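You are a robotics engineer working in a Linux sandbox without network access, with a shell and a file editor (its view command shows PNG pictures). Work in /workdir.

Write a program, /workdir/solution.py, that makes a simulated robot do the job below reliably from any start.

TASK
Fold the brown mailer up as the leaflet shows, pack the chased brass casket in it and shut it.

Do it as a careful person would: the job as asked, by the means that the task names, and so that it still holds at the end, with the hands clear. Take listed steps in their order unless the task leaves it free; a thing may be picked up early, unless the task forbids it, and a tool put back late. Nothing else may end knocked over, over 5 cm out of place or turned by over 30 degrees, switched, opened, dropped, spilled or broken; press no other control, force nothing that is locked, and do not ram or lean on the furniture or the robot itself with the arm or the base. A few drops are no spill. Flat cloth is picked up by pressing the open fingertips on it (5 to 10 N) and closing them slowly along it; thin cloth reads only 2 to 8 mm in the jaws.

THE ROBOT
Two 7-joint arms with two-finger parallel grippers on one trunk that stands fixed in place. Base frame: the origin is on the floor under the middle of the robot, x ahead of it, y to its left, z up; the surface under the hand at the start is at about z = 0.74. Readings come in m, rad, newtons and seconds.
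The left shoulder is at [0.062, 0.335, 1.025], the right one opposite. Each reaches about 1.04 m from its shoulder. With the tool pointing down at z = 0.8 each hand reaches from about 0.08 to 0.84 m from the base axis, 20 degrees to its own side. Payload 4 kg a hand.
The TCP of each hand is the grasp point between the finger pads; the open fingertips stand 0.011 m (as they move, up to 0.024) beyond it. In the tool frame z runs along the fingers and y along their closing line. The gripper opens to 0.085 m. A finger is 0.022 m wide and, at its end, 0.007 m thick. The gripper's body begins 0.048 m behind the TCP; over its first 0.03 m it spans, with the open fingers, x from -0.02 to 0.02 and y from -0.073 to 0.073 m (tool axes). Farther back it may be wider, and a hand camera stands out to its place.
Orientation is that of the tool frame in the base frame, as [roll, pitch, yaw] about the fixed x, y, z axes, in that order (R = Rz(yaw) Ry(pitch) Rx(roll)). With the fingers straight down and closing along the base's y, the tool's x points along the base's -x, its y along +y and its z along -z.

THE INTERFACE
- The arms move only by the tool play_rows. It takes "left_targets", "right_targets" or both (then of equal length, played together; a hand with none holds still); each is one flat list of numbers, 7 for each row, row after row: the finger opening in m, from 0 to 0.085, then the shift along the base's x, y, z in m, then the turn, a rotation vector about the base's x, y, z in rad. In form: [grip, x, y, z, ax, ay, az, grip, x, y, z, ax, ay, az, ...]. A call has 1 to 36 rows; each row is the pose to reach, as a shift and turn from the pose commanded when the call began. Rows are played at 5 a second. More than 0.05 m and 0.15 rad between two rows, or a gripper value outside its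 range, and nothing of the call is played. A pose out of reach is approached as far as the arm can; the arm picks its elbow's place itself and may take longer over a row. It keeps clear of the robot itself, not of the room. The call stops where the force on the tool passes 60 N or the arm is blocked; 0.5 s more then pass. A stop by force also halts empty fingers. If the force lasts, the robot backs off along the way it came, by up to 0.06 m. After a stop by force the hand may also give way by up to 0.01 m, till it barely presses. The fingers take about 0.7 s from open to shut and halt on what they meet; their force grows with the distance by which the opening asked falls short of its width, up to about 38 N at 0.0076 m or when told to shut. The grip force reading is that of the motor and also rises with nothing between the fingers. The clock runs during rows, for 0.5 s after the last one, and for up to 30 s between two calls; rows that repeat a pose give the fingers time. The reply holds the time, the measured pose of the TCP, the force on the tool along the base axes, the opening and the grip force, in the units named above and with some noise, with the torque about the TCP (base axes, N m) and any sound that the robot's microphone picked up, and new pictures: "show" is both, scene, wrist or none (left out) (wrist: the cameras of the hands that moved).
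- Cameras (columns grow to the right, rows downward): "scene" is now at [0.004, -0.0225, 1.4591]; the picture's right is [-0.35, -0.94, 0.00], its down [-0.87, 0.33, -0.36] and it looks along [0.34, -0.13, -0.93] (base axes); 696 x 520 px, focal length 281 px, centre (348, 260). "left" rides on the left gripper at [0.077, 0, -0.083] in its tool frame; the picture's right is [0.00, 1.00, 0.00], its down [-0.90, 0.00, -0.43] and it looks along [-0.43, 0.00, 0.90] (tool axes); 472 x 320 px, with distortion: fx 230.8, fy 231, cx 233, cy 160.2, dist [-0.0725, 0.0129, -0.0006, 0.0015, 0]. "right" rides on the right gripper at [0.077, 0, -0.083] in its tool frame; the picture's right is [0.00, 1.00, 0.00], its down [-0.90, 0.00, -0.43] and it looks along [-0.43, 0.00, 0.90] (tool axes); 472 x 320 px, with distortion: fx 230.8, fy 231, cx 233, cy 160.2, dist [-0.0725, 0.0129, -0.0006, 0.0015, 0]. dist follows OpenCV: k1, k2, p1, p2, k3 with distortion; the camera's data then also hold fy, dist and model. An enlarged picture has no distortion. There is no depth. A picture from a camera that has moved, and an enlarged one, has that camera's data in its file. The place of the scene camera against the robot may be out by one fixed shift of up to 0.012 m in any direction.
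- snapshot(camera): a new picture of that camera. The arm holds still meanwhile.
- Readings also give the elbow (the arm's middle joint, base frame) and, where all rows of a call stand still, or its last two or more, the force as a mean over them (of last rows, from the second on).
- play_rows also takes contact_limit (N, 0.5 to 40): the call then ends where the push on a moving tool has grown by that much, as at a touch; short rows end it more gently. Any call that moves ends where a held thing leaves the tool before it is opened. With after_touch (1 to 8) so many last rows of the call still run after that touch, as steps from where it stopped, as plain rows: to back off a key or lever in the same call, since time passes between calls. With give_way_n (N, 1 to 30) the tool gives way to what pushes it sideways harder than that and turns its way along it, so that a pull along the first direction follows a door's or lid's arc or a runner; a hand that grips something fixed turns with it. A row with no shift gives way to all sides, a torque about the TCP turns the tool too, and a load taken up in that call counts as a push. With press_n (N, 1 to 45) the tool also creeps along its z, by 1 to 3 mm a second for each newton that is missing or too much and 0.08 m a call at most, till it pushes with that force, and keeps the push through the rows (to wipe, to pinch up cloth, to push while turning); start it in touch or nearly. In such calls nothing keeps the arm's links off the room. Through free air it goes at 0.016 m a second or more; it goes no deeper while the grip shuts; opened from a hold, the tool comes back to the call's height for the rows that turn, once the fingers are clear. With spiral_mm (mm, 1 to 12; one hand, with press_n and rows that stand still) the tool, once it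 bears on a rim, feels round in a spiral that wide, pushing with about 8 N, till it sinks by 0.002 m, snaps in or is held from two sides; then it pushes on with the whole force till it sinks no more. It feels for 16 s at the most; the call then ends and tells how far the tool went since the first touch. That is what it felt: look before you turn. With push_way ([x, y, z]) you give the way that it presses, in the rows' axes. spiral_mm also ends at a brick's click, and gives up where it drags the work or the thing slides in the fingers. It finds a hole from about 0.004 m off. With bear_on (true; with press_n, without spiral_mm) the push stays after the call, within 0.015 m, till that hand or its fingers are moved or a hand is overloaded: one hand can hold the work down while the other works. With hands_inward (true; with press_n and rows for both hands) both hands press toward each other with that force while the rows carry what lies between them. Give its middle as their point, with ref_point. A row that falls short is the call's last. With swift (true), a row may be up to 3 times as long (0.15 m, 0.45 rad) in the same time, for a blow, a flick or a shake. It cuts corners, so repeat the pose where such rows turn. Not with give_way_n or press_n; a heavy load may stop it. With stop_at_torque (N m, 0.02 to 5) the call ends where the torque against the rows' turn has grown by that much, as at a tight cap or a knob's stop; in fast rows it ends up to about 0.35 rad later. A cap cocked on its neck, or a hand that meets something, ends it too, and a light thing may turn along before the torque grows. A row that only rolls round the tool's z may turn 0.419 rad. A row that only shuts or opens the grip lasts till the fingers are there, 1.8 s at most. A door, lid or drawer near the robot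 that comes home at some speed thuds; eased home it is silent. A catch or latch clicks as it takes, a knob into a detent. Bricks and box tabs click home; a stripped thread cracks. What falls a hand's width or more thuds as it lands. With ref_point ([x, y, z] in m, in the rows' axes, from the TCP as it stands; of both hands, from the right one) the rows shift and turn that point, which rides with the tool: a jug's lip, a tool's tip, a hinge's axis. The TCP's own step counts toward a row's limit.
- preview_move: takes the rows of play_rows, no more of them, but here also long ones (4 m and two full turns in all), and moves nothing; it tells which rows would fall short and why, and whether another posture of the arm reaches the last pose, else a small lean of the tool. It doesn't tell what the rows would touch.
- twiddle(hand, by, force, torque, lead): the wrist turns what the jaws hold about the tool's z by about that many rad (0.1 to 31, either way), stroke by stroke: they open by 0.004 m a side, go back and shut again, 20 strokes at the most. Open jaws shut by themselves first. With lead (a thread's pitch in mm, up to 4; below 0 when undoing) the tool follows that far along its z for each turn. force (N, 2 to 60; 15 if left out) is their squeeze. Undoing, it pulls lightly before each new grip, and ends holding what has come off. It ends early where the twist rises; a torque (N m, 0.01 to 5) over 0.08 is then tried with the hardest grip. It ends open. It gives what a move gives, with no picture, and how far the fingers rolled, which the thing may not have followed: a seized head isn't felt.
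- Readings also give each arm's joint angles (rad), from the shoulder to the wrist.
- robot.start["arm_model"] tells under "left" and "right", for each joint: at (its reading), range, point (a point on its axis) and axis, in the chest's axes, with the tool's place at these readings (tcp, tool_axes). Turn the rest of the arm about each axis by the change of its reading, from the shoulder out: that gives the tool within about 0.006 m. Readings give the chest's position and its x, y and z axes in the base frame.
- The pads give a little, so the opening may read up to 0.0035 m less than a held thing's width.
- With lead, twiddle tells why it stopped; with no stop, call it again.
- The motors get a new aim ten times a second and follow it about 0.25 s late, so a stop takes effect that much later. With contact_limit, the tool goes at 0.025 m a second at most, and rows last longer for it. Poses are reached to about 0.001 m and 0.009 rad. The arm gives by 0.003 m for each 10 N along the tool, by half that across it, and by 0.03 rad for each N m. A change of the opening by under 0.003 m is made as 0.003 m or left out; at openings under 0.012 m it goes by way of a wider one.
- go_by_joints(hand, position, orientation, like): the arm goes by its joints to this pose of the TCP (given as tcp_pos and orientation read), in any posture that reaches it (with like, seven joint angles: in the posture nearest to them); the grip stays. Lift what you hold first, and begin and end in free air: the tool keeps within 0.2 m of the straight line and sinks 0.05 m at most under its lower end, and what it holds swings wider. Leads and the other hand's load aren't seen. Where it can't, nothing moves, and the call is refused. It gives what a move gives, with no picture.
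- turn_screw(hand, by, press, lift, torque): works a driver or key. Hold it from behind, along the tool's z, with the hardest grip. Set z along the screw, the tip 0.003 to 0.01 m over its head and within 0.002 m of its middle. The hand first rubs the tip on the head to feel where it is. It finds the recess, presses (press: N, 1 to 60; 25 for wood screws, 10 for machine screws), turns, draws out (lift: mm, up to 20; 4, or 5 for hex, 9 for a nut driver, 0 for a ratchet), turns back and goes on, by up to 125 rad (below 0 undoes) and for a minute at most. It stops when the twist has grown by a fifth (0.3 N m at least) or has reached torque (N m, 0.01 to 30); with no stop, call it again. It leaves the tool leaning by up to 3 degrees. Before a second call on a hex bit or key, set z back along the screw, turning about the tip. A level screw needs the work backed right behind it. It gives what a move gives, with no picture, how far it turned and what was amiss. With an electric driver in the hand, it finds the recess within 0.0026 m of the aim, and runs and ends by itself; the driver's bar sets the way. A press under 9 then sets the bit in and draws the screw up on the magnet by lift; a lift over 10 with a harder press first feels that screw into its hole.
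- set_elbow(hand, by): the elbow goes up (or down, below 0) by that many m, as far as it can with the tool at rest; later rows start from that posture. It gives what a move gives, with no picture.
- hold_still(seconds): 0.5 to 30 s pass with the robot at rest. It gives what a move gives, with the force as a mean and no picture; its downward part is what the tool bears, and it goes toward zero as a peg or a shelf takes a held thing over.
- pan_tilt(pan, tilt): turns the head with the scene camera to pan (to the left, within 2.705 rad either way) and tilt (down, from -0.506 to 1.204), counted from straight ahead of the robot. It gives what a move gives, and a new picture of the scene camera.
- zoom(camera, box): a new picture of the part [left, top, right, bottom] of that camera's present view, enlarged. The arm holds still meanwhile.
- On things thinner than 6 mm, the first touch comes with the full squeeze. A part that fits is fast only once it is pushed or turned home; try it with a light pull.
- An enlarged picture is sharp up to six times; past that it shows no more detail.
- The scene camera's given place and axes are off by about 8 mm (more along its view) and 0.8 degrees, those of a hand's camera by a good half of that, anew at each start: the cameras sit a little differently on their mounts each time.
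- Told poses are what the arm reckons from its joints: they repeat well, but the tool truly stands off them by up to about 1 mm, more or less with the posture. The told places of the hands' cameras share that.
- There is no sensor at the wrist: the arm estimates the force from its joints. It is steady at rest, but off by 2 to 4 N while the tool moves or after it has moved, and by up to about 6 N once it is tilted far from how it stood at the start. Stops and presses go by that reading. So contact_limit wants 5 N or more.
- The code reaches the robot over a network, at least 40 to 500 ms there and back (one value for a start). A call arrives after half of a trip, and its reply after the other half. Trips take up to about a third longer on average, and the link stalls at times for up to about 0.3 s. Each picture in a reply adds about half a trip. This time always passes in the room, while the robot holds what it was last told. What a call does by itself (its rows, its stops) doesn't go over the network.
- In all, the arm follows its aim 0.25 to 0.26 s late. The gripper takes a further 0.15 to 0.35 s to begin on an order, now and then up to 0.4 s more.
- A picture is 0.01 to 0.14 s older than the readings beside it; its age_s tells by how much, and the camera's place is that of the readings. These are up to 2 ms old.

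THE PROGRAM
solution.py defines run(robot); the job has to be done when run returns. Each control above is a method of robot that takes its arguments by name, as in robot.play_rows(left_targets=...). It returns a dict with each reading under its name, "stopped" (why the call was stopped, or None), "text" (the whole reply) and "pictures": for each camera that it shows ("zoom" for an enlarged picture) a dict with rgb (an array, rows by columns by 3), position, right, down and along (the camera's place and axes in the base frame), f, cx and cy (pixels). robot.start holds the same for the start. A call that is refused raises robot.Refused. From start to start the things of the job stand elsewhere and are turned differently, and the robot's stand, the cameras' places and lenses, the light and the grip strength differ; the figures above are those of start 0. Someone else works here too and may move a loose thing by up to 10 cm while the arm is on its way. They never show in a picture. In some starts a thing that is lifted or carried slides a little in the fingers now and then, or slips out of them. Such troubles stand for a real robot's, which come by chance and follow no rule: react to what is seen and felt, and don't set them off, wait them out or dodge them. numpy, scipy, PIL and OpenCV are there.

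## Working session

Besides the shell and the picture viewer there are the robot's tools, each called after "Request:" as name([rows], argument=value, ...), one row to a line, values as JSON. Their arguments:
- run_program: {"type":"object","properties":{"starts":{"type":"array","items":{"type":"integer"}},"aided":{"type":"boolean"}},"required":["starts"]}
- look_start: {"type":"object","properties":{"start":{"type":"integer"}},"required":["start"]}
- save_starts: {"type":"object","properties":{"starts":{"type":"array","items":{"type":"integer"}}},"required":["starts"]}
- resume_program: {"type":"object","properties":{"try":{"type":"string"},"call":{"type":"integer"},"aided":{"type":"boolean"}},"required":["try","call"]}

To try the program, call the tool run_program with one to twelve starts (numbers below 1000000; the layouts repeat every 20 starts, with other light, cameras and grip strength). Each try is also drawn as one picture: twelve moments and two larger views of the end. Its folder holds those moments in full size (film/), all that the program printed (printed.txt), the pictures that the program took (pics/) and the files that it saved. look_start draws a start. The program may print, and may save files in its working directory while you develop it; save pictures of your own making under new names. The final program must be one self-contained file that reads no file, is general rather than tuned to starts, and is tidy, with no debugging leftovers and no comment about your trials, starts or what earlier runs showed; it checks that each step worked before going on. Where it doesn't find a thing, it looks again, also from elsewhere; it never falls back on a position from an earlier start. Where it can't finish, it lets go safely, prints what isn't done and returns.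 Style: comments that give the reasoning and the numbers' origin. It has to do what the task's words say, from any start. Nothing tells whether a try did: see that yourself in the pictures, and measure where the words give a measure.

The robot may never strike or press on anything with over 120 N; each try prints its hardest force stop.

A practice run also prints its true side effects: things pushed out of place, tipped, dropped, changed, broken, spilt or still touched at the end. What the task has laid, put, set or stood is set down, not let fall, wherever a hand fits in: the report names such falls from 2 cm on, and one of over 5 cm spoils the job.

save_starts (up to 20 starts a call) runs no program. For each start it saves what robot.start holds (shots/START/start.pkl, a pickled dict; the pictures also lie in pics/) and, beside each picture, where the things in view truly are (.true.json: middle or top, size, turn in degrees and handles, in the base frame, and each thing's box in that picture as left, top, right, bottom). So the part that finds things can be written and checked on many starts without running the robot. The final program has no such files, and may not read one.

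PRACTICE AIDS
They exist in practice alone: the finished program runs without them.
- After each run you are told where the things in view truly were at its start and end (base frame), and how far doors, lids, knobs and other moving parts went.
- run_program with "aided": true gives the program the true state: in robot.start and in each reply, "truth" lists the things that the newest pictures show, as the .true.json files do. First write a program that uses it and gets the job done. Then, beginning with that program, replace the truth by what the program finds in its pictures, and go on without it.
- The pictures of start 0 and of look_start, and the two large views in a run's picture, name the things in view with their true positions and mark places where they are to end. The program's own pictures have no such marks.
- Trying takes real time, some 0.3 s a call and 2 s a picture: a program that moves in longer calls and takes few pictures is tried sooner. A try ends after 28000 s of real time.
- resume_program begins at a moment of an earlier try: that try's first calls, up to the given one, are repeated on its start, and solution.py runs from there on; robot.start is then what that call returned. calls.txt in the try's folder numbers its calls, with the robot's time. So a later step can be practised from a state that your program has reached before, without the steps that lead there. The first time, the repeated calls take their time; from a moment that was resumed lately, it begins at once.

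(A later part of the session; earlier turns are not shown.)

```bash
cd /workdir; sed -n 431,841p src/c_job.py
```

```text
        if not 1.5 < self.arms.grip(hand, 0) < 5.5:
            raise Setback("the fingers did not shut on one layer of card")

    def let_go(self, s):
        here = self.arms.sent[HAND[s]].opened(22)
        self.arms.move(HAND[s], [here] * 3 + [here.moved(here.R[:, 2] * -45)], 20)
        self.pins.pop(s, None)

    def straighten_front(self):
        """Folding the ears has let the walls sink outward, and so lifted the ears into the side wall's way."""
        self.hold_wall(1, -1, 93)
        self.let_go(1)

    # ------------------------------------------------------------ side walls

    def raise_side(self, s):
        """A pad goes under the raised edge and pushes the side upright. It rises faster than the edge at first:
        its friction then points the push upward, so the lowest crease breaks and the other two stay stiff."""
        arms, hand, cut = self.arms, HAND[s], Section(self.box, (s * 93, 0), (s, 0), 0)

        def bearing(root, bend, lean, depth):
            return cut.under(*chain(SIDE_ROW, (root, bend, bend)), lean, depth)

        self.pin_base(-s)
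        if chain(SIDE_ROW, self.side_folds(s))[0][1] < 15:
            self.raise_edge(hand, cut, SIDE_ROW, (8, 24, 24))
        else:
            arms.move(hand, [cut.pad((sum(SIDE_ROW) + 15, w), 12) for w in (130, 4)])
        keys = [(3, 8.5, 14, 20), (12, 12, 25, 20), (25, 14, 28, 12), (40, 12, 25, 12), (60, 10, 20, 18),
                (94, 10, 12, 22)]
        arms.move(hand, [bearing(*keys[0])], 4)
        arms.move(hand, [bearing(*k) for k in blend(keys, 6)[1:]], 10)
        arms.wait(3)
        clear = bearing(30, 0, 12, 0)
        arms.move(hand, [bearing(root, 4, 12, 22) for root in (75, 60, 45)] + [clear, clear.moved(60 * EZ)], 20)

    def crease_top(self, s):
        """Shut fingers, as an open one would curl, fold the inner wall over the ears. They press close to the wall
        top, so that this crease takes the larger set: only then does the card's spring hold the tabs in their slots."""
        arms, hand, box = self.arms, HAND[s], self.box

        def behind(root, top, inner, r, gap=0):
            (out, w), slope = chain((*SIDE_ROW[:2], r), (root, top, inner))
            normal, R = np.array([s * sin(slope), 0, -cos(slope)]), down(right=s * 15)
            return box.tip(touching(np.array([s * (93 + out), 0, w]), normal, R, 12) + gap * normal, R)

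        folds, over = self.side_folds(s), (93, 90, 6, 10, -2)
        arms.move(hand, [behind(*folds, 85, 22), behind(*folds, 24, 12)])
        keys = [(*folds, 24, 0), (90, 30, 6, 16, 0), (93, 60, 8, 12, 0), over]
        arms.move(hand, [behind(*k) for k in blend(keys, 7)], 12)
        arms.wait(2)
        arms.move(hand, [behind(*k) for k in blend([over, (92, 88, 20, 30, 0), (90, 85, 55, 48, 0)], 7)], 12)
        arms.wait(3)
        keys = [(88, 72, 38, 42), (75, 60, 30, 42), (60, 52, 24, 42), (55, 45, 20, 42, 10)]
        arms.move(hand, [behind(*k) for k in keys], 12)

    def roll_side(self, s):
        """The inner finger rolls the inner wall down while the outer one backs the outer wall;
        shutting them then drives the tabs along the base to their slots."""
        arms, hand, cut = self.arms, HAND[s], Section(self.box, (s * 93, 0), (s, 0), 0)

        def die(root, slope, lean, r, gap=0, slack=0):
            """One pad on the outer wall, the other r along the inner wall, which has this slope."""
            across, normal, outside = polar(-lean), polar(slope - 90), polar(root - 90)
            inner = chain((*SIDE_ROW[:2], r), (root, (slope - root) / 2, (slope - root) / 2))[0]
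            inner += (CARD / 2 + gap + 6 * max(0, normal @ across)) * normal
            opening = across @ (chain(SIDE_ROW[:1], (root,))[0] - inner) + CARD / 2
            if slope > 165:
                opening = max(opening, (CARD / 2 - outside @ (inner - (0, CARD / 2))) / (outside @ across))
            opening = max(opening + slack, 0)
            return cut.tips(inner + across * opening / 2, lean, opening)

        if sum(self.side_folds(s)[1:]) < 60:
            self.crease_top(s)
            keys = [(50, 128, 25, 45, 10, 15), (65, 165, 28, 45, 0, 5), (80, 185, 28, 45, 0, 0),
                    (88, 200, 25, 45, 0, 0)]
        else:       # curled already: the outer wall must come up first, or the inner one drags the ears along
            keys = [(50, 172, 25, 45, 6, 15), (65, 174, 28, 45, 0, 0), (80, 186, 28, 45, 0, 0), (89, 202, 25, 45, 0, 0)]
            arms.move(hand, [die(*keys[0]).moved(50 * EZ)])
        keys += [(89, 222, 18, 47, 0, 0), (89, 240, 10, 50, 0, 0), (89, 252, 4, 50, 0, 0)]
        arms.move(hand, [die(*keys[0]).moved(12 * EZ)] * 4 + [die(*keys[0])])
        arms.move(hand, [die(*k) for k in blend(keys, 5)[1:]], 10)
        for _ in range(3):
            arms.move(hand, [cut.tips((-7, 10), 0)] * 2 + [cut.tips((-4, 10), 0)] * 4)
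            thick = arms.opening(hand)
            # The two walls and the ears read 9 mm. At about 25 the tabs have caught on the base: ease them and go on.
            if not 12 < thick < 35:
                break
            arms.move(hand, [cut.tips((1.4 - thick / 2, 3), 0)], 2)
            arms.move(hand, [cut.tips((-2.6 - thick / 2, 10), 0, thick + 8)] * 3)
        wide = min(thick + 21, 85)
        arms.move(hand, [cut.tips((1 - thick / 2, 12), 0, wide)] * 4 + [cut.tips((1 - thick / 2, 100), 0, wide)])

    def seat_side(self, s, clicks):
        """A firm push on the wall's top sends its two tabs home; each clicks."""
        hand, box = HAND[s], self.box
        for v in (-22, 22, 0):
            self.arms.move(hand, [box.tip((s * 89.5, v, w), down()) for w in (100, 68)])
            self.arms.move(hand, [box.tip((s * 89.5, v, 54), down())], 2, contact_limit=6)
            self.arms.press(hand, 35, rows=8)
            self.arms.lift(hand)
            if self.arms.clicks >= clicks + 2:
                return

    def lock_side(self, s):
        """Until the first side is locked, nothing but the other hand keeps the back wall upright. Under
        84 degrees its ear stands in the wall top's way, and from 92 on the back wall itself does."""
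        clicks = self.arms.clicks
        if self.side_folds(s)[0] < 84:
            if not self.is_locked(-s):
                self.park(-s)
                self.hold_wall(-s, 1, 88.5)
                self.look({"back wall": 89, f"{HAND[-s]} back ear": 88})
            else:
                self.pin_base(-s)
            self.roll_side(s)
            if self.pins[-s] == "ear":
                self.let_go(-s)
            self.look(*side_outcomes(s, (90, 80, 100)))
        if self.side_folds(s)[0] >= 84:
            self.seat_side(s, clicks)

    def is_locked(self, s):
        """Loose, the outer wall springs back to 50 degrees."""
        root, top, inner = self.side_folds(s)
        return root >= 84 and root + top + inner > 255

    # ------------------------------------------------------------ the lid's flaps

    def wing(self, s):
        """A pinch from above twists the wing in; shut fingers then lay it flat on the lid, which gives way
        and so comes to lean further back."""
        arms, hand, box, rise = self.arms, HAND[s], self.box, self.rise()
        root, R = LID_HINGE + s * 82 * EX, down(front=8, right=s * 16)

        def grip(a, opening=0, gap=0):
            up, inward = lid_axes(rise)
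            along = s * cos(a) * EX + sin(a) * inward
            z = -cos(25) * up - sin(25) * along
            return box.tip(root + 60 * up + 30 * along - gap * z, aim(z, -along), opening)

        def behind(a, give, gap=0):
            up, inward = lid_axes(rise + give)
            along, normal = s * cos(a) * EX + sin(a) * inward, s * sin(a) * EX - cos(a) * inward
            return box.tip(touching(root + 55 * up + 34 * along, normal, R) + gap * normal, R)

        self.pin_base(-s)
        first, clear = self.fold(f"{hand} wing"), box.tip((s * 150, 25, 170), R)
        if first < 55:
            arms.move(hand, [box.tip((s * 160, 60, 190), down(-s * 80)), grip(first, 30, 60), grip(first, 30)])
            self.pinch(hand)
            arms.move(hand, [grip(a) for a in np.linspace(first, 122, 19)[1:]])
            arms.wait(4)
            arms.move(hand, [grip(a) for a in np.linspace(122, 72, 8)[1:]] + [grip(72, 25)] * 3 + [grip(72, 25, 60)])
            arms.move(hand, [box.tip((s * 160, 30, 190), down(-s * 80))])
        arms.move(hand, [clear, behind(70, 0, 25), behind(70, 0, 3)])
        arms.move(hand, [behind(*k) for k in blend([(70, 0), (100, 2), (125, 13), (150, 27), (172, 38)], 5)[1:]], 12)
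        arms.wait(5)
        arms.move(hand, [behind(150, 24), behind(125, 12), behind(100, 5), behind(85, 5, 15), clear], 15)

    def tuck(self):
        """Twisted to 100 degrees only, the flap springs back to 56: inside it then presses on the front wall,
        which holds the lid shut. The wrist goes the long way round, as its last joint ends short of the other."""
        arms, box, rise = self.arms, self.box, self.rise()
        first = max(self.fold("tuck"), 20, rise - 100)      # up there the wrist leans back by 10 degrees at most

        def grip(rise, a, opening=0, gap=0):
            along = lid_axes(rise - a)[0]
            point = LID_HINGE + 35 * EX + LID_ROW[1] * lid_axes(rise)[0] + (22 + gap) * along
            return box.tip(point, aim(-along, EX), opening)

        way = [box.tip((150 - 38 * k, 20 + 27 * k, 250), down(-90 * k), 50) for k in (0.5, 1, 2, 3)]
        self.pin_base(-1)
        arms.move("right", way + [grip(rise, first, 60, 45), grip(rise, first, 60)])
        self.pinch("right")
        arms.move("right", [grip(*k) for k in blend([(rise, first), (125, 50), (135, 100)], 8)[1:]])
        arms.wait(4)
        arms.move("right", [grip(*k) for k in blend([(135, 100), (120, 58)], 6)[1:]]
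                  + [grip(120, 58, 30)] * 3 + [grip(120, 58, 30, 50)])
        arms.move("right", [box.tip((200 - 40 * k, 17 * k, 230 + 10 * k), down(-90 * k)) for k in (3, 2, 1)])
        self.park(1, -1)

    # ------------------------------------------------------------ packing and shutting

    def over(self, frame, place, opening):
        """The left hand along the frame's u; its fingertips stand so high when they hold the casket."""
        yaw = self.box.place[2] + wrap(frame.place[2] - self.box.place[2], 180)
        return Frame(*frame.world(place)[:2], yaw).tip((0, 0, place[2]), down(90), CASKET[1]).opened(opening)

    def take_casket(self):
        """By the upper half of its long sides: any deeper and the knuckles would meet the mailer's walls."""
        arms, casket = self.arms, self.seek_casket()
        high = self.over(casket, (0, 0, 200), 80)
        arms.move("left", [arms.sent["left"].moved(EZ * max(0, high.tcp[2] - arms.sent["left"].tcp[2])), high])
        for w in (110, 50, 50):     # it may be moved while the hand is on its way
            arms.move("left", [self.over(casket, (0, 0, w), 80)])
            view = self.eyes.view("left", casket.world([(u, v, 30) for u in (-160, 160) for v in (-160, 160)]))
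            before, casket = casket, find_casket(view, casket.place, 120)
            if casket is None:
                raise Setback("the casket is not where it was")
            if w == 50 and np.linalg.norm(casket.origin - before.origin) < 5:
                break
        arms.move("left", [self.over(casket, (0, 0, 45), 80)])
        if arms.move("left", [self.over(casket, (0, 0, 14), 80)], 5, contact_limit=8):
            raise Setback("a finger met something beside the casket")
        arms.grip("left", 40, 5)
        self.casket = casket
        self.carry([(casket, (0, 0, 30))])

    def holds_casket(self):
        """The jaws read 52 mm on the casket, and shut to the 40 asked once it has slipped out."""
        return self.arms.sent["left"].opening < 41 and 46 < self.arms.opening("left") < 58

    def carry(self, way):
        self.arms.move("left", [self.over(*place, 40) for place in way], 20, slips=0)
        if not self.holds_casket():
            raise Setback("the casket is not in the fingers")

    def set_down(self):
        """Straight down until it is borne, however far it has slid in the fingers; then lets go."""
        arms, here = self.arms, self.arms.sent["left"]
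        lowest = here.moved(EZ * (TABLE + reach_of(CASKET[1]) + 11 - here.tcp[2]))
        arms.move("left", [lowest], 3, slips=0, contact_limit=6)
        here = arms.sent["left"].opened(64)
        arms.move("left", [here] * 4 + [here.moved(75 * EZ)], 20)

    def bring_casket(self, way):
        """Low over the table first, so that a slip is no fall. If it is held up, it goes back where it lay."""
        self.take_casket()
        far = self.box.local(self.casket.origin)[0] < -175
        beside = (self.box, (-175, -50, 30)) if far else (self.casket, (0, 0, 30))
        try:
            self.carry(way(beside))
        except Setback:
            if not self.holds_casket():
                raise
            here = self.arms.sent["left"]
            height = max(88, here.tip[2] - TABLE + 10)
            above = self.box, (*self.box.local(here.tip)[:2], height)
            self.carry([above, (self.casket, (0, 0, height)), (self.casket, (0, 0, 34))])
        self.set_down()
        self.casket = None

    def way_is_clear(self):
        """The fingers need 40 mm beside the left wall and its ears."""
        self.park(-1)
        self.spot_casket()
        return self.casket_gap(self.box.world([(u, v, 0) for u, v in np.mgrid[-215:0:10, -70:71:10].reshape(2, -1).T]
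                                              + [(-140, v, 0) for v in (-110, -90, 90, 110)])) > 32

    def clear_way(self):
        self.bring_casket(lambda beside: [(self.box, (-330, self.box.local(self.casket.origin)[1], 30))])

    def pack(self):
        """In over the front left corner, clear of the wings; 88 mm takes its foot 14 mm over the walls."""
        box = self.box
        self.bring_casket(lambda beside: [beside, (beside[0], (*beside[1][:2], 88))]
                          + [(box, place) for place in ((-40, -40, 88), (0, -6, 88), (0, -6, 34))])
        self.arms.move("left", [self.over(box, place, 64) for place in ((-40, -45, 100), (-170, -50, 110))], 20)

    def is_packed(self):
        """On the base, clear of the walls and of where the wings and the tuck flap come down."""
        around = self.box.world([(u, v, 30) for u in (-110, 110) for v in (-80, 80)])
        for camera in self.eyes.errors:
            view = self.eyes.view(camera, around)
            casket = view and find_casket(view, self.box.place, 45, CARD)
            if casket:
                corners = casket.world([(u * CASKET[0] / 2, v * CASKET[1] / 2, 0) for u in HAND for v in END])
                return np.all(abs(self.box.local(corners)[:, :2]) < (78, 50))
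        return False

    def on_lid(self, rise, lean):
        """The left fingertips on the lid. The camera faces back, clear of the right hand, and the wrist leans
        toward its own shoulder, as the arm would else be at full stretch."""
        (along, inward), R = lid_axes(rise), down(180, front=-lean, right=-16)
        return self.box.tip(touching(LID_HINGE + 62 * along, -inward, R, 8), R)

    def on_flap(self, rise, a, r, lean, edge, gap=0):
        """The front or back edge of the right fingertips on the tuck flap, r from its crease and beside the
        front wall's notch. It does not slip there, so it sets the angles of both lid and flap."""
        along, inward = lid_axes(rise - a)
        point = LID_HINGE + 22 * EX + LID_ROW[1] * lid_axes(rise)[0] + r * along - (CARD / 2 + gap) * inward
        return self.box.tip(point - 11 * edge * np.array([0, cos(lean), sin(lean)]), down(front=lean))

    def lower_lid(self):
        """Held at 30 degrees for a while, the lid comes to rest at 56, with its flap about level."""
        arms, rise, tuck = self.arms, self.rise(), self.fold("tuck")
        start = self.on_flap(rise, tuck, 34, 0, -1, 12)
        way = [self.box.tip((170, 0, 240), down(-25)), self.box.tip((60, 110, 240), down())]
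        arms.move("right", way + [start.moved(45 * EZ), start])
        front = blend([(rise, tuck, 34, 0, -1), (0.7 * rise + 21, 68, 34, 0, -1), (70, 70, 34, 0, -1)], 5)
        back = blend([(70, 70, 12, 0, 1), (30, 66, 12, 0, 1)], 8)
        arms.move("right", [self.on_flap(*k) for k in front + back[1:]], 15)
        arms.wait(4)
        last = self.on_flap(62, 58, 12, 0, 1)
        arms.move("right", [self.on_flap(a, 62, 12, 0, 1) for a in (38, 46, 54)] + [last, last.moved(30 * EZ)], 15)

    def tuck_in(self):
        """The right hand folds the flap on and steers it in; the left stands behind the mailer as a stop.
        At 102 degrees the flap's edge passes the front wall, at 115 it would meet the wings."""
        arms, box, rise, tuck, R = self.arms, self.box, self.rise(), self.fold("tuck"), down(180, right=-16)
        arms.go({"left": [box.tip((-190, 40, 150), down(90, right=-12)), box.tip((-130, 105, 130), R)],
                 "right": [box.tip((150, -40, 180), down()), self.on_flap(rise, tuck, 27, 0, 1, 25)]})
        arms.move("left", [box.tip(p, R) for p in ((22, 105, 110), (22, 85, 26))])
        arms.move("left", [box.tip((22, 66, 26), R)], 4)
        keys = [(rise, tuck, 0), (min(rise, 45), tuck + 3, 0), (min(rise, 38), 72, 5), (33, 82, 10), (33, 96, 13),
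                (33, 111, 15), (27, 111, 15), (20, 105, 15)]
        arms.move("right", [self.on_flap(rise, a, 27, lean, 1) for rise, a, lean in blend(keys, 4)], 8)
        # Standing on the wall's top, the finger holds both flap and mailer, which frees the left hand for the lid.
        arms.press("right", 15, rows=8, bear_on=True)
        arms.move("left", [box.tip((22, 75, w), R) for w in (40, 105)] + [self.on_lid(42, 20)], 25)
        arms.move("left", [self.on_lid(a, 20) for a in (35, 28, 21, 14)], 6, contact_limit=15)
        self.pins[-1] = "lid"
        arms.move("right", [box.tip((22, -64, 68), down(front=15)), box.tip((22, -85, 80), down(front=15))], 8)
        arms.resync("right")
        self.look({"lid": 76, "tuck": 98}, {"lid": 76, "tuck": 64})
        if not self.is_tucked():
            raise Setback("the tuck flap has not gone in behind the front wall")

    def shut(self):
        """The lid is not let go until it has been pressed home: half way down, it would spring out again."""
        arms, above = self.arms, self.box.tip((-90, 0, 150), down(180, right=-16))
        if self.is_tucked():
            arms.move("left", [self.box.tip((-170, 0, 150), down(90)), above, self.on_lid(self.rise() + 15, 10)])
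        else:
            self.tuck_in()
        arms.move("left", [self.on_lid(10, 12), self.on_lid(3, 3)], 4, contact_limit=15)
        arms.press("left", 22, rows=25)
        arms.lift("left")
        self.pins.clear()
        arms.move("left", [above])
        self.stand_aside()  # turned back in rows, the wrist would swing the left elbow out toward the room's wall
        arms.wait(3)        # with that move, long enough for a lid that will not hold to creep open

    def is_tucked(self):
        """The flap's edge is behind the front wall and under its top."""
        rise = self.rise()
        _, v, w = LID_HINGE + LID_ROW[1] * lid_axes(rise)[0] + LID_ROW[2] * lid_axes(rise - self.fold("tuck"))[0]
        return v > -58 and w < 55

    # ------------------------------------------------------------ the order of work

    def plan(self):
        """The leaflet's order: front and back wall, ears, side walls, wings and tuck flap, lid. Each fold is
        given with the angle to which it springs back, and the least at which the next step still works."""
        def folding(what, act, least, folds, needs=None):
            return Step(what, act, lambda: self.fold(next(iter(folds))) >= least, [folds], needs)

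        def ears_of(end, angle):
            return {f"{side} {end} ear": angle for side in HAND.values()}

        room = Step("slide the blank to where there is room", self.slide, self.has_room, tries=10)
        way = {-1: Step("move the casket out of the fingers' way", self.clear_way, self.way_is_clear), 1: None}
        yield Step("find the blank", self.survey, lambda: self.table is not None, tries=2)
        yield folding("break the front wall's crease", self.break_front, 11,
                      {"front wall": 16, "lid": 6, "tuck": 1}, room)
        yield folding("fold up the back wall", self.back_wall, 62,
                      {"back wall": 77, "lid": -16, **ears_of("back", -6)}, room)
        yield Step("push the mailer back", self.push_back, lambda: self.state[0] > SECOND_X - 12, [{"back wall": 73}])
        yield folding("fold up the front wall", self.front_wall, 70, {"front wall": 85, **ears_of("front", -9)})
        for s in (-1, 1):
            for e, end in END.items():
                name = f"{HAND[s]} {end} ear"
                yield folding(f"fold in the {name}", partial(self.ear, s, e), 68, {name: 81, f"{end} wall": 73}, way[s])
        yield folding("straighten the front wall", self.straighten_front, 82, {"front wall": 86})
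        for s, side in HAND.items():
            yield folding(f"raise the {side} wall", partial(self.raise_side, s), 35,
                          side_outcomes(s, (48, 14, 3))[0], way[s])
            yield Step(f"roll in the {side} wall", partial(self.lock_side, s), partial(self.is_locked, s),
                       side_outcomes(s, (90, 92, 87)))
        for s, lid in ((-1, -25), (1, -33)):
            yield folding(f"fold the {HAND[s]} wing", partial(self.wing, s), 88, {f"{HAND[s]} wing": 102, "lid": lid})
        yield folding("fold the tuck flap", self.tuck, 42, {"tuck": 56})
        yield Step("pack the casket", self.pack, self.is_packed, tries=8)
        yield Step("bring the lid down", self.lower_lid, lambda: self.rise() < 75, [{"lid": 33, "tuck": 56}])
        yield Step("shut the lid", self.shut, lambda: self.rise() < 4 and self.is_tucked(),
                   [{"lid": 91, "tuck": 88}, {"lid": 70, "tuck": 98}, {"lid": 45, "tuck": 64}])

    def perform(self, step):
        """Acts and looks until the step's test is met; each try starts from what is then seen."""
        trouble = None
        for _ in range(step.tries):
            if step.done():
                return
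            if step.needs:
                self.perform(step.needs)
            try:
                step.act()
                self.look(*step.outcomes)
            except Setback as why:
                trouble = why
                self.back_off()
                if self.table is not None:
                    self.look(*step.outcomes)
        if not step.done():
            raise trouble or Setback("it does not stay as it should")


def run(robot):
    job = Job(robot)
    steps = list(job.plan())
    for number, step in enumerate(steps):
        try:
            job.perform(step)
        except Setback as why:
            with suppress(Setback):
                job.back_off()
            print(f"Could not {step.what}: {why}.")
            print("Not done:", "; ".join(step.what for step in steps[number:]))
            return
    print("The mailer is folded, packed and shut.")
```

```bash
cd /workdir; cat src/a_base.py; cat src/z_dev.py; cat dev/b.sh; cat dev/vt.py
```

```text
"""Fold a roll-end mailer (FEFCO 0427) as its leaflet shows, pack the casket and shut the lid.

The program fits a jointed model of the blank to the pictures of all three cameras. After each step it
does so again: that tells whether the fold took, and where the next step has to start from.

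Lengths are in mm and angles in degrees, except in the calls to the robot. The mailer's own frame has
u to its right, v toward its lid and w up from the table, with the origin under the middle of its base.
A side is +1 (right) or -1 (left), an end +1 (back) or -1 (front). The sizes of the blank and the casket
are measured ones, those of the hands are the robot's data, and the waypoints follow from the two.
"""
import re
from collections import namedtuple
from contextlib import suppress
from functools import partial

import cv2
import numpy as np
from scipy.spatial.transform import Rotation

TABLE = 740.0                    # height of the table top
CARD = 2.8                       # thickness of the board; its creases lie half way up
CASKET = np.array([92.0, 52.0, 31.0])
HAND = {1: "right", -1: "left"}
END = {1: "back", -1: "front"}
EX, EY, EZ = np.eye(3)


class Setback(Exception):
    """A step did not go as planned."""


# ---------------------------------------------------------------- geometry

def sin(a):
    return np.sin(np.radians(a))


def cos(a):
    return np.cos(np.radians(a))


def polar(a):
    return np.array([cos(a), sin(a)])


def unit(v):
    return np.asarray(v, float) / np.linalg.norm(v)


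def wrap(a, period=360.0):
    return (a + period / 2) % period - period / 2


def turn(axis, a=1.0):
    """Rotation by a degrees about an axis; the axis' length scales the angle."""
    return Rotation.from_rotvec(np.asarray(axis, float) * np.radians(a)).as_matrix()


def rotvec(R):
    return Rotation.from_matrix(R).as_rotvec()


def aim(z, x):
    """Tool axes with the fingers along z and the camera on the side of x."""
    z = unit(z)
    x = unit(x - z * np.dot(x, z))
    return np.column_stack([x, np.cross(z, x), z])


def down(roll=0.0, front=0.0, right=0.0):
    """Fingers down, closing along u, camera toward the robot; then rolled anticlockwise and leant,
    wrist first, toward the mailer's front and right."""
    return turn(EX, front) @ turn(EY, right) @ turn(EZ, roll) @ aim(-EZ, -EY)


def blend(keys, n):
    """The first key and n even steps from each key to the next."""
    keys = np.array(keys, float)
    return [keys[0]] + [a + (b - a) * t for a, b in zip(keys, keys[1:]) for t in np.arange(1, n + 1) / n]


def reach_of(opening):
    """How far the fingertips stand beyond the TCP: they swing forward as they shut."""
    return np.interp(opening, [20, 35, 50, 70, 85], [24.4, 23.2, 21.3, 16.8, 11.3])


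class Pose(namedtuple("Pose", "tcp R opening")):
    @property
    def tip(self):
        return self.tcp + self.R[:, 2] * reach_of(self.opening)

    def moved(self, shift):
        return self._replace(tcp=self.tcp + shift)

    def opened(self, opening):
        return self._replace(opening=opening)


class Frame:
    """A place on the table: x, y and the turn of its u axis in the robot's base frame."""

    def __init__(self, x, y, yaw):
        self.place = np.array([x, y, yaw], float)
        self.origin = np.array([x, y, TABLE])
        self.R = turn(EZ, yaw)

    def world(self, points):
        return self.origin + np.asarray(points, float) @ self.R.T

    def local(self, points):
        return (points - self.origin) @ self.R

    def tip(self, point, R, opening=0.0):
        """The pose that puts the middle between the fingertips at a point of this frame."""
        R = self.R @ R
        return Pose(self.world(point) - R[:, 2] * reach_of(opening), R, opening)


# ---------------------------------------------------------------- the arms

class Arms:
    """Plays absolute poses; the robot wants them relative to the pose last commanded."""

    def __init__(self, robot):
        self.robot = robot
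        self.reply = robot.start
        self.sent = {h: self.measured(h) for h in HAND.values()}
        self.clicks = 0

    def call(self, name, **arguments):
        try:
            reply = getattr(self.robot, name)(**arguments)
        except self.robot.Refused as why:
            raise Setback(f"{name} was refused: {why}") from why
        if "left_tcp_pos" in reply:
            self.reply = reply
        for heard in re.findall(r"heard:(.*)", reply["text"]):
            self.clicks += heard.count("click")
        return reply

    def measured(self, hand):
        R = Rotation.from_euler("xyz", self.reply[hand + "_orientation"]).as_matrix()
        return Pose(np.array(self.reply[hand + "_tcp_pos"]) * 1000, R, self.opening(hand))

    def opening(self, hand):
        return float(np.clip(self.reply[hand + "_opening"] * 1000, 0, 85))

    def resync(self, hand):
        self.sent[hand] = self.measured(hand).opened(self.sent[hand].opening)

    def wait(self, seconds):
        return self.call("hold_still", seconds=seconds)

    def rows(self, hand, poses, step):
        """Straight lines through the poses, within the robot's 0.15 rad a row."""
        rows, a = [], self.sent[hand]
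        for b in poses:
            swing = rotvec(b.R @ a.R.T)
            n = max(1, int(np.ceil(max(np.linalg.norm(b.tcp - a.tcp) / step, np.linalg.norm(swing) / 0.14))))
            rows += [Pose(a.tcp + (b.tcp - a.tcp) * t, turn(swing, np.degrees(t)) @ a.R,
                          a.opening + (b.opening - a.opening) * t) for t in np.arange(1, n + 1) / n]
            a = b
        return rows

    def go(self, paths, step=40.0, slips=3, **options):
        """Takes each hand through its poses, step mm a row. True if a touch ended the move."""
        rows = {h: self.rows(h, poses, step) for h, poses in paths.items()}
        total = max(len(r) for r in rows.values())
        rows = {h: r + r[-1:] * (total - len(r)) for h, r in rows.items()}
        done = 0
        while done < total:
            batch = {h: r[done:done + 36] for h, r in rows.items()}
            targets = {h + "_targets": [float(x) for p in r for x in (
                np.clip(p.opening, 0, 85) / 1000, *(p.tcp - self.sent[h].tcp) / 1000,
                *rotvec(p.R @ self.sent[h].R.T))] for h, r in batch.items()}
            reply = self.call("play_rows", **targets, **options)
            for h, r in batch.items():
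                self.sent[h] = r[-1]
            why = reply["stopped"] or ("a pose is out of reach" if "out of reach" in reply["text"] else None)
            if why:
                for h in rows:
                    self.resync(h)
                if "contact_limit" in options and "as was asked" in why:
                    return True
                row = re.search(r"row (\d+)", why)
                if not slips or "left the tool" not in why or not row:
                    raise Setback(why)
                # Springy card that slips off a finger reads as a lost load: go on from there.
                rest = {h: r[min(done + int(row[1]), total) - 1:] for h, r in rows.items()}
                return self.go(rest, step, slips - 1, **options)
            if "press_n" in options:
                # The commanded pose has crept down, to 0.3 mm a newton under the measured one.
                for h in rows:
                    sunk = self.measured(h).tcp[2] - self.sent[h].tcp[2] - 0.3 * options["press_n"]
                    self.sent[h] = self.sent[h].moved(EZ * sunk)
            done += 36
        return False

    def move(self, hand, poses, step=40.0, **options):
        return self.go({hand: poses}, step, **options)

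    def repose(self, hand, pose, joints):
        """To a pose in the posture nearest to these joint angles."""
        self.call("go_by_joints", hand=hand, position=(pose.tcp / 1000).tolist(), like=joints,
                  orientation=Rotation.from_matrix(pose.R).as_euler("xyz").tolist())
        self.resync(hand)

    def grip(self, hand, opening, rows=4, **options):
        """Opens or shuts on the spot; what the fingers then read."""
        self.move(hand, [self.sent[hand].opened(opening)] * rows, **options)
        return self.opening(hand)

    def press(self, hand, newtons, rows=4, **options):
        self.move(hand, [self.sent[hand]] * rows, press_n=newtons, push_way=[0, 0, -1], **options)

    def lift(self, *hands, by=30.0):
        """Straight up off a press, which leaves the commanded pose unknown until the hand is free."""
        self.go({h: [self.sent[h].moved(EZ * by)] for h in hands}, 10)
        for h in hands:
            self.resync(h)

    def insist(self, hand, pose):
        """The arm gives under a sideways load: command past the pose until the tip is there."""
        for _ in range(3):
            lag = pose.tip - self.measured(hand).opened(pose.opening).tip
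            if np.linalg.norm(lag) < 1.2:
                break
            past = self.sent[hand].tcp - pose.tcp + 1.25 * lag
            self.move(hand, [pose.moved(past * min(1, 22 / np.linalg.norm(past)))], 4)



import pickle, sys, time, traceback
np.set_printoptions(precision=1, suppress=True, linewidth=250)
def log(*a):
    with open('log.txt', 'a') as f: print(*a, file=f)
def short(n): return ''.join(w[0] for w in n.replace('wing', 'lid wing').replace('tuck', 'tuck flap').split()).upper()
class Spy:
    """counts calls, keeps the truth"""
    def __init__(s, robot):
        s.r = robot; s.start = robot.start; s.Refused = robot.Refused; s.n = 0; s.T = {}; s.age = {}; s.note(robot.start); s.job = None; s.rec = []
    def note(s, r):
        for t in r.get('truth') or []:
            k = t['name'].replace('brown mailer ', '').replace('lid wing', 'wing').replace('tuck flap', 'tuck'); s.T[k] = t; s.age[k] = s.n
    def __getattr__(s, name):
        def f(**k):
            s.n += 1; r = getattr(s.r, name)(**k); s.note(r)
            if name == 'zoom': s.rec.append(dict(name=k['camera'], pic={**r['pictures']['zoom'], 'rgb': cv2.imencode('.png', r['pictures']['zoom']['rgb'])[1]}, reply={a: b for a, b in s.job.arms.reply.items() if a not in ('pictures', 'truth', 'arm_model')}))
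            elif name != 'pan_tilt':
                hs = [h for h in ('left', 'right') if h + '_targets' in k or k.get('hand') == h]; X = s.job.box; ex = ' | '.join(l[:130] for l in r['text'].split('\n') if l and not l.startswith(('time_s', 'left_', 'right_', 'chest', 'head pan', 'left joints', 'right joints', 'stops so')))
                with open('detail.txt', 'a') as o:
                    print(s.n, f"{r['time_s']:.0f}", name[:4], *[f"{h[0]} {X.local(Arms.measured(type('A', (Arms,), dict(reply=r, __init__=lambda s: None))(), h).tip)} o{r[h + '_opening'] * 1000:.1f} F{np.array(r[h + '_force']) @ X.R}" for h in hs], '|', s.angles(), '|', (s.pose() - X.place if s.T else ''), s.T.get('brown mailer', {}).get('tilt'), ex, file=o)
            return r
        return f
    def angles(s): return ' '.join(f"{short(n)}={t['now']:.0f}" for n, t in sorted(s.T.items()) if abs(t.get('now', 0)) >= 3 and s.age[n] == s.n)
    def pose(s):
        m = s.T['brown mailer']; A = [(0, 0)]; Q = [m['centre'][:2]]; last = s.age['brown mailer']
        piv = {'back wall': (0, 54), 'front wall': (0, -54), 'right outer wall': (93.1, 0), 'left outer wall': (-93.1, 0)}
        for sd, k in (('right', 1), ('left', -1)):
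            if abs(s.T.get(sd + ' outer wall', {}).get('now', 9)) < 2: piv.update({sd + ' wall top': (k * 150.2, 0), sd + ' inner wall': (k * 157, 0)})
        for n, p in piv.items():
            if s.age.get(n, -9) >= last and 'pivot' in s.T[n]: A.append(p); Q.append(s.T[n]['pivot'][:2])
        if len(A) < 3: return np.array([m['centre'][0] * 1000, m['centre'][1] * 1000, m['yaw']])
        A = np.array(A) @ [1, 1j]; Q = np.array(Q) @ [1, 1j] * 1000
        k = np.sum((Q - Q.mean()) * np.conj(A - A.mean())); k /= abs(k); c = Q.mean() - k * A.mean()
        return np.array([c.real, c.imag, np.degrees(np.angle(k))])
class Dev(Job):
    def true_state(self):
        spy = self.arms.robot; x = self.state.copy(); x[:3] = spy.pose()
        for n in self.shape.names[1:]:
            if n in spy.T: x[self.shape.index(n)] = spy.T[n].get('now', 0)
        return x
    def report(self, before=None, outcomes=()):
        spy = self.arms.robot; self.k = getattr(self, 'k', 0) + 1
        tr = self.true_state() if spy.T else None; names = list(outcomes[0]) if outcomes else []
        pickle.dump(dict(stage=self.stage, views=spy.rec, before=before, outcomes=outcomes, est=self.state, truth=tr, errors=self.eyes.errors, T=spy.T, fresh={n: spy.n - a for n, a in spy.age.items()}, call=spy.n, pins=self.pins), open(f'look{self.k:02d}.pkl', 'wb')); spy.rec = []
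        r = self.arms.reply; head = f"{self.k} c{spy.n} t{r['time_s']:.0f} {self.stage} {self.state[:3]}"; tail = f'k{self.arms.clicks}' * bool(self.arms.clicks)
        if tr is None: return log(head, *[f'{short(n)}={self.fold(n):.0f}' for n in names], tail)
        e = self.state - tr
        log(head, 'e', e[:3], *[f'{short(n)}={tr[i]:.0f}{e[i]:+.0f}' for n in self.shape.names[1:] for i in [self.shape.index(n)] if abs(e[i]) > 9 or n in names], tail)
    def survey(self):
        super().survey(); self.report()
    def look(self, *outcomes):
        before = self.state.copy()
        try: super().look(*outcomes)
        finally: self.report(before, outcomes)
    def back_off(self):
        log('  SETBACK', self.stage, 'c%d' % self.arms.robot.n, str(sys.exc_info()[1])[:200], [f.lineno for f in traceback.extract_tb(sys.exc_info()[2])]); super().back_off()
    def perform(self, step):
        f = getattr(step.act, 'func', step.act); old = self.stage; self.depth = getattr(self, 'depth', 0) + 1; begin(self, f.__name__ + ''.join(f'{x:+d}' for x in getattr(step.act, 'args', ()))); super().perform(step); self.depth -= 1
        if self.depth: begin(self, old)
def begin(job, name):
    job.stage = name
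    with open('detail.txt', 'a') as o: print('#', job.stage, np.round(job.arms.reply['left_joint angles'], 2).tolist(), np.round(job.arms.reply['right_joint angles'], 2).tolist(), file=o)
_find = find_casket
def find_casket(view, around, span, floor=0.0):
    c = _find(view, around, span, floor); k = SPY.T.get('chased brass casket')
    with open('detail.txt', 'a') as o: print('casket', view.camera, c and c.place, k and (k['centre'], k['yaw']), file=o)
    return c
def run(robot):
    global SPY
    spy = SPY = Spy(robot)
    if 'RESUME' in globals():
        spy.start = dict(robot.start, pictures={c: dict(j, rgb=np.zeros((520, 696, 3) if c == 'scene' else (320, 472, 3))) for c, j in RESUME['wide'].items()}); spy.n = RESUME['call']
        spy.age = {k: spy.n for k in spy.age}
    job = spy.job = Dev(spy); job.stage = 'start'
    try:
        if 'RESUME' in globals():
            job.state = np.array(RESUME['state']); job.eyes.errors.update({c: np.array(e) for c, e in RESUME['errors'].items()}); job.k = 50; job.table = 0
            return exp(job)
        if 'exp' in globals(): return exp(job)
        for step in job.plan(): job.perform(step)
        log('DONE', job.arms.reply['time_s'])
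    except Exception:
        log('FAILED', job.stage, spy.n, traceback.format_exc()[-300:])
#!/bin/bash
cd /workdir; cat "$@" > solution.py; python3 -c "import ast;ast.parse(open('solution.py').read())"
import pickle,sys,time,glob
from PIL import Image
for f in ('a_base','b_vision'): exec(open(f'/workdir/src/{f}.py').read())
np.set_printoptions(precision=2,suppress=True,linewidth=200)
class FakeArms(Arms):
    def __init__(s,reply): s.reply=reply
def mkview(v): return View(v['name'],v['pic'],arm_spheres(FakeArms(v['reply']),v['name']))
S=Shape()
def draw(view,state,z=2):
    im=np.uint8(np.clip(np.exp(view.log)-8,0,255)); im=cv2.resize(im,None,fx=z,fy=z,interpolation=cv2.INTER_CUBIC)
    ch,_,p,a=S.edges(state,view)
    for q,c in zip(view.project(p),S.crease[ch]): cv2.circle(im,tuple(np.int32((q*z+(z-1)/2)*16)),16,(0,255,255) if c else (0,255,0),-1,cv2.LINE_AA,4)
    return im
def tile(ims,cols,out='/workdir/pics/m.png'):
    W=max(i.shape[1] for i in ims); H=max(i.shape[0] for i in ims); M=np.zeros((H*((len(ims)+cols-1)//cols),W*cols,3),np.uint8)
    for k,i in enumerate(ims): M[k//cols*H:k//cols*H+i.shape[0],k%cols*W:k%cols*W+i.shape[1]]=i
    Image.fromarray(M).save(out)
def truepose(T):
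    m=T['brown mailer']; A=[(0,0)]; Q=[m['centre'][:2]]
    ref={'back wall':(0,82.6),'front wall':(0,-82.6),'lid':(0,163.4),'tuck flap':(0,240.6),'right inner wall':(185,0),'left inner wall':(-185,0),'right wall top':(153.8,0),'left wall top':(-153.8,0),'right outer wall':(122,0),'left outer wall':(-122,0),
       'right back ear':(113.4,81.1),'left back ear':(-113.4,81.1),'right front ear':(113.4,-81.1),'left front ear':(-113.4,-81.1),'right lid wing':(102.8,164),'left lid wing':(-102.8,164)}
    for n,r in ref.items():
        if 'brown mailer '+n in T: A.append(r); Q.append(T['brown mailer '+n]['centre'][:2])
    A=np.array(A)@[1,1j]; Q=np.array(Q)@[1,1j]*1000
    k=np.sum((Q-Q.mean())*np.conj(A-A.mean())); k/=abs(k); c=Q.mean()-k*A.mean()
    return np.array([c.real,c.imag,np.degrees(np.angle(k))])

def load(f):
    d=pickle.load(open(f,'rb'))
    for v in d['views']:
        if v['pic']['rgb'].ndim<3: v['pic']['rgb']=cv2.imdecode(v['pic']['rgb'],1)
    d['V']=[mkview(v) for v in d['views']]
    for v in d['V']: v.correct(d['errors'][v.camera])
    return d
```

```bash
cd /workdir
cat dev/v13.py | head -20; cat dev/sum.sh; for r in 101 115; do echo == $r; grep -n "go_by_joints" runs/060_start$r/calls.txt | cut -c1-140 | head -12; done; sed -n 1,3p runs/060_start101/calls.txt | cut -c1-300
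```

```text
exec(open('/workdir/dev/vt.py').read())
import json
def pic(r,n):
    j=json.load(open(f'/workdir/runs/{r}/pics/{n}.json')); j['rgb']=np.array(Image.open(f'/workdir/runs/{r}/pics/{n}.png').convert('RGB')); return j
if __name__=='__main__':
    ims=[]
    for n in ('004_zoom','006_zoom','008_zoom'):
        p=pic('057_start39',n); v=View('scene',p,np.zeros((0,4)))
        st=find_blank(S,np.r_[430,-110,-90,np.zeros(len(S.names)-1)],v,260,180)
        print(st[:3],plainness(S,st,[v]).mean()); ims.append(draw(v,st,1))
    tile(ims,2)
#!/bin/bash
# sum.sh RUNPREFIX : per start, the stages that were repeated, setbacks and the end
for d in /workdir/runs/$1_start*; do echo "== $(basename $d): $(awk '/^[0-9]/{c[$4]++; if(c[$4]==1)o[++n]=$4} END{for(i=1;i<=n;i++) if(c[o[i]]>1) printf "%s x%d ",o[i],c[o[i]]}' $d/log.txt)"; grep -h "SETBACK\|^DONE\|^FAILED\|Setback:" $d/log.txt | sed -E 's/ +/ /g' | cut -c1-170 | head -6; done
== 101
1:1 2.1 s go_by_joints
2:2 4.1 s go_by_joints
301:301 675.9 s go_by_joints
302:302 680.8 s go_by_joints
353:353 775.3 s go_by_joints
354:354 783.5 s go_by_joints
== 115
1:1 14.4 s go_by_joints
2:2 16.4 s go_by_joints
266:266 574.1 s go_by_joints
267:267 576.5 s go_by_joints
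280:280 601.4 s go_by_joints
281:281 603.2 s go_by_joints
361:361 782.5 s go_by_joints
362:362 791.2 s go_by_joints
1 2.1 s go_by_joints
2 4.1 s go_by_joints
3 5.5 s pan_tilt
```

```bash
cd /workdir; dev/b.sh src/a_base.py src/b_vision.py src/c_job.py src/z_dev.py; echo built
```

```text
built
```

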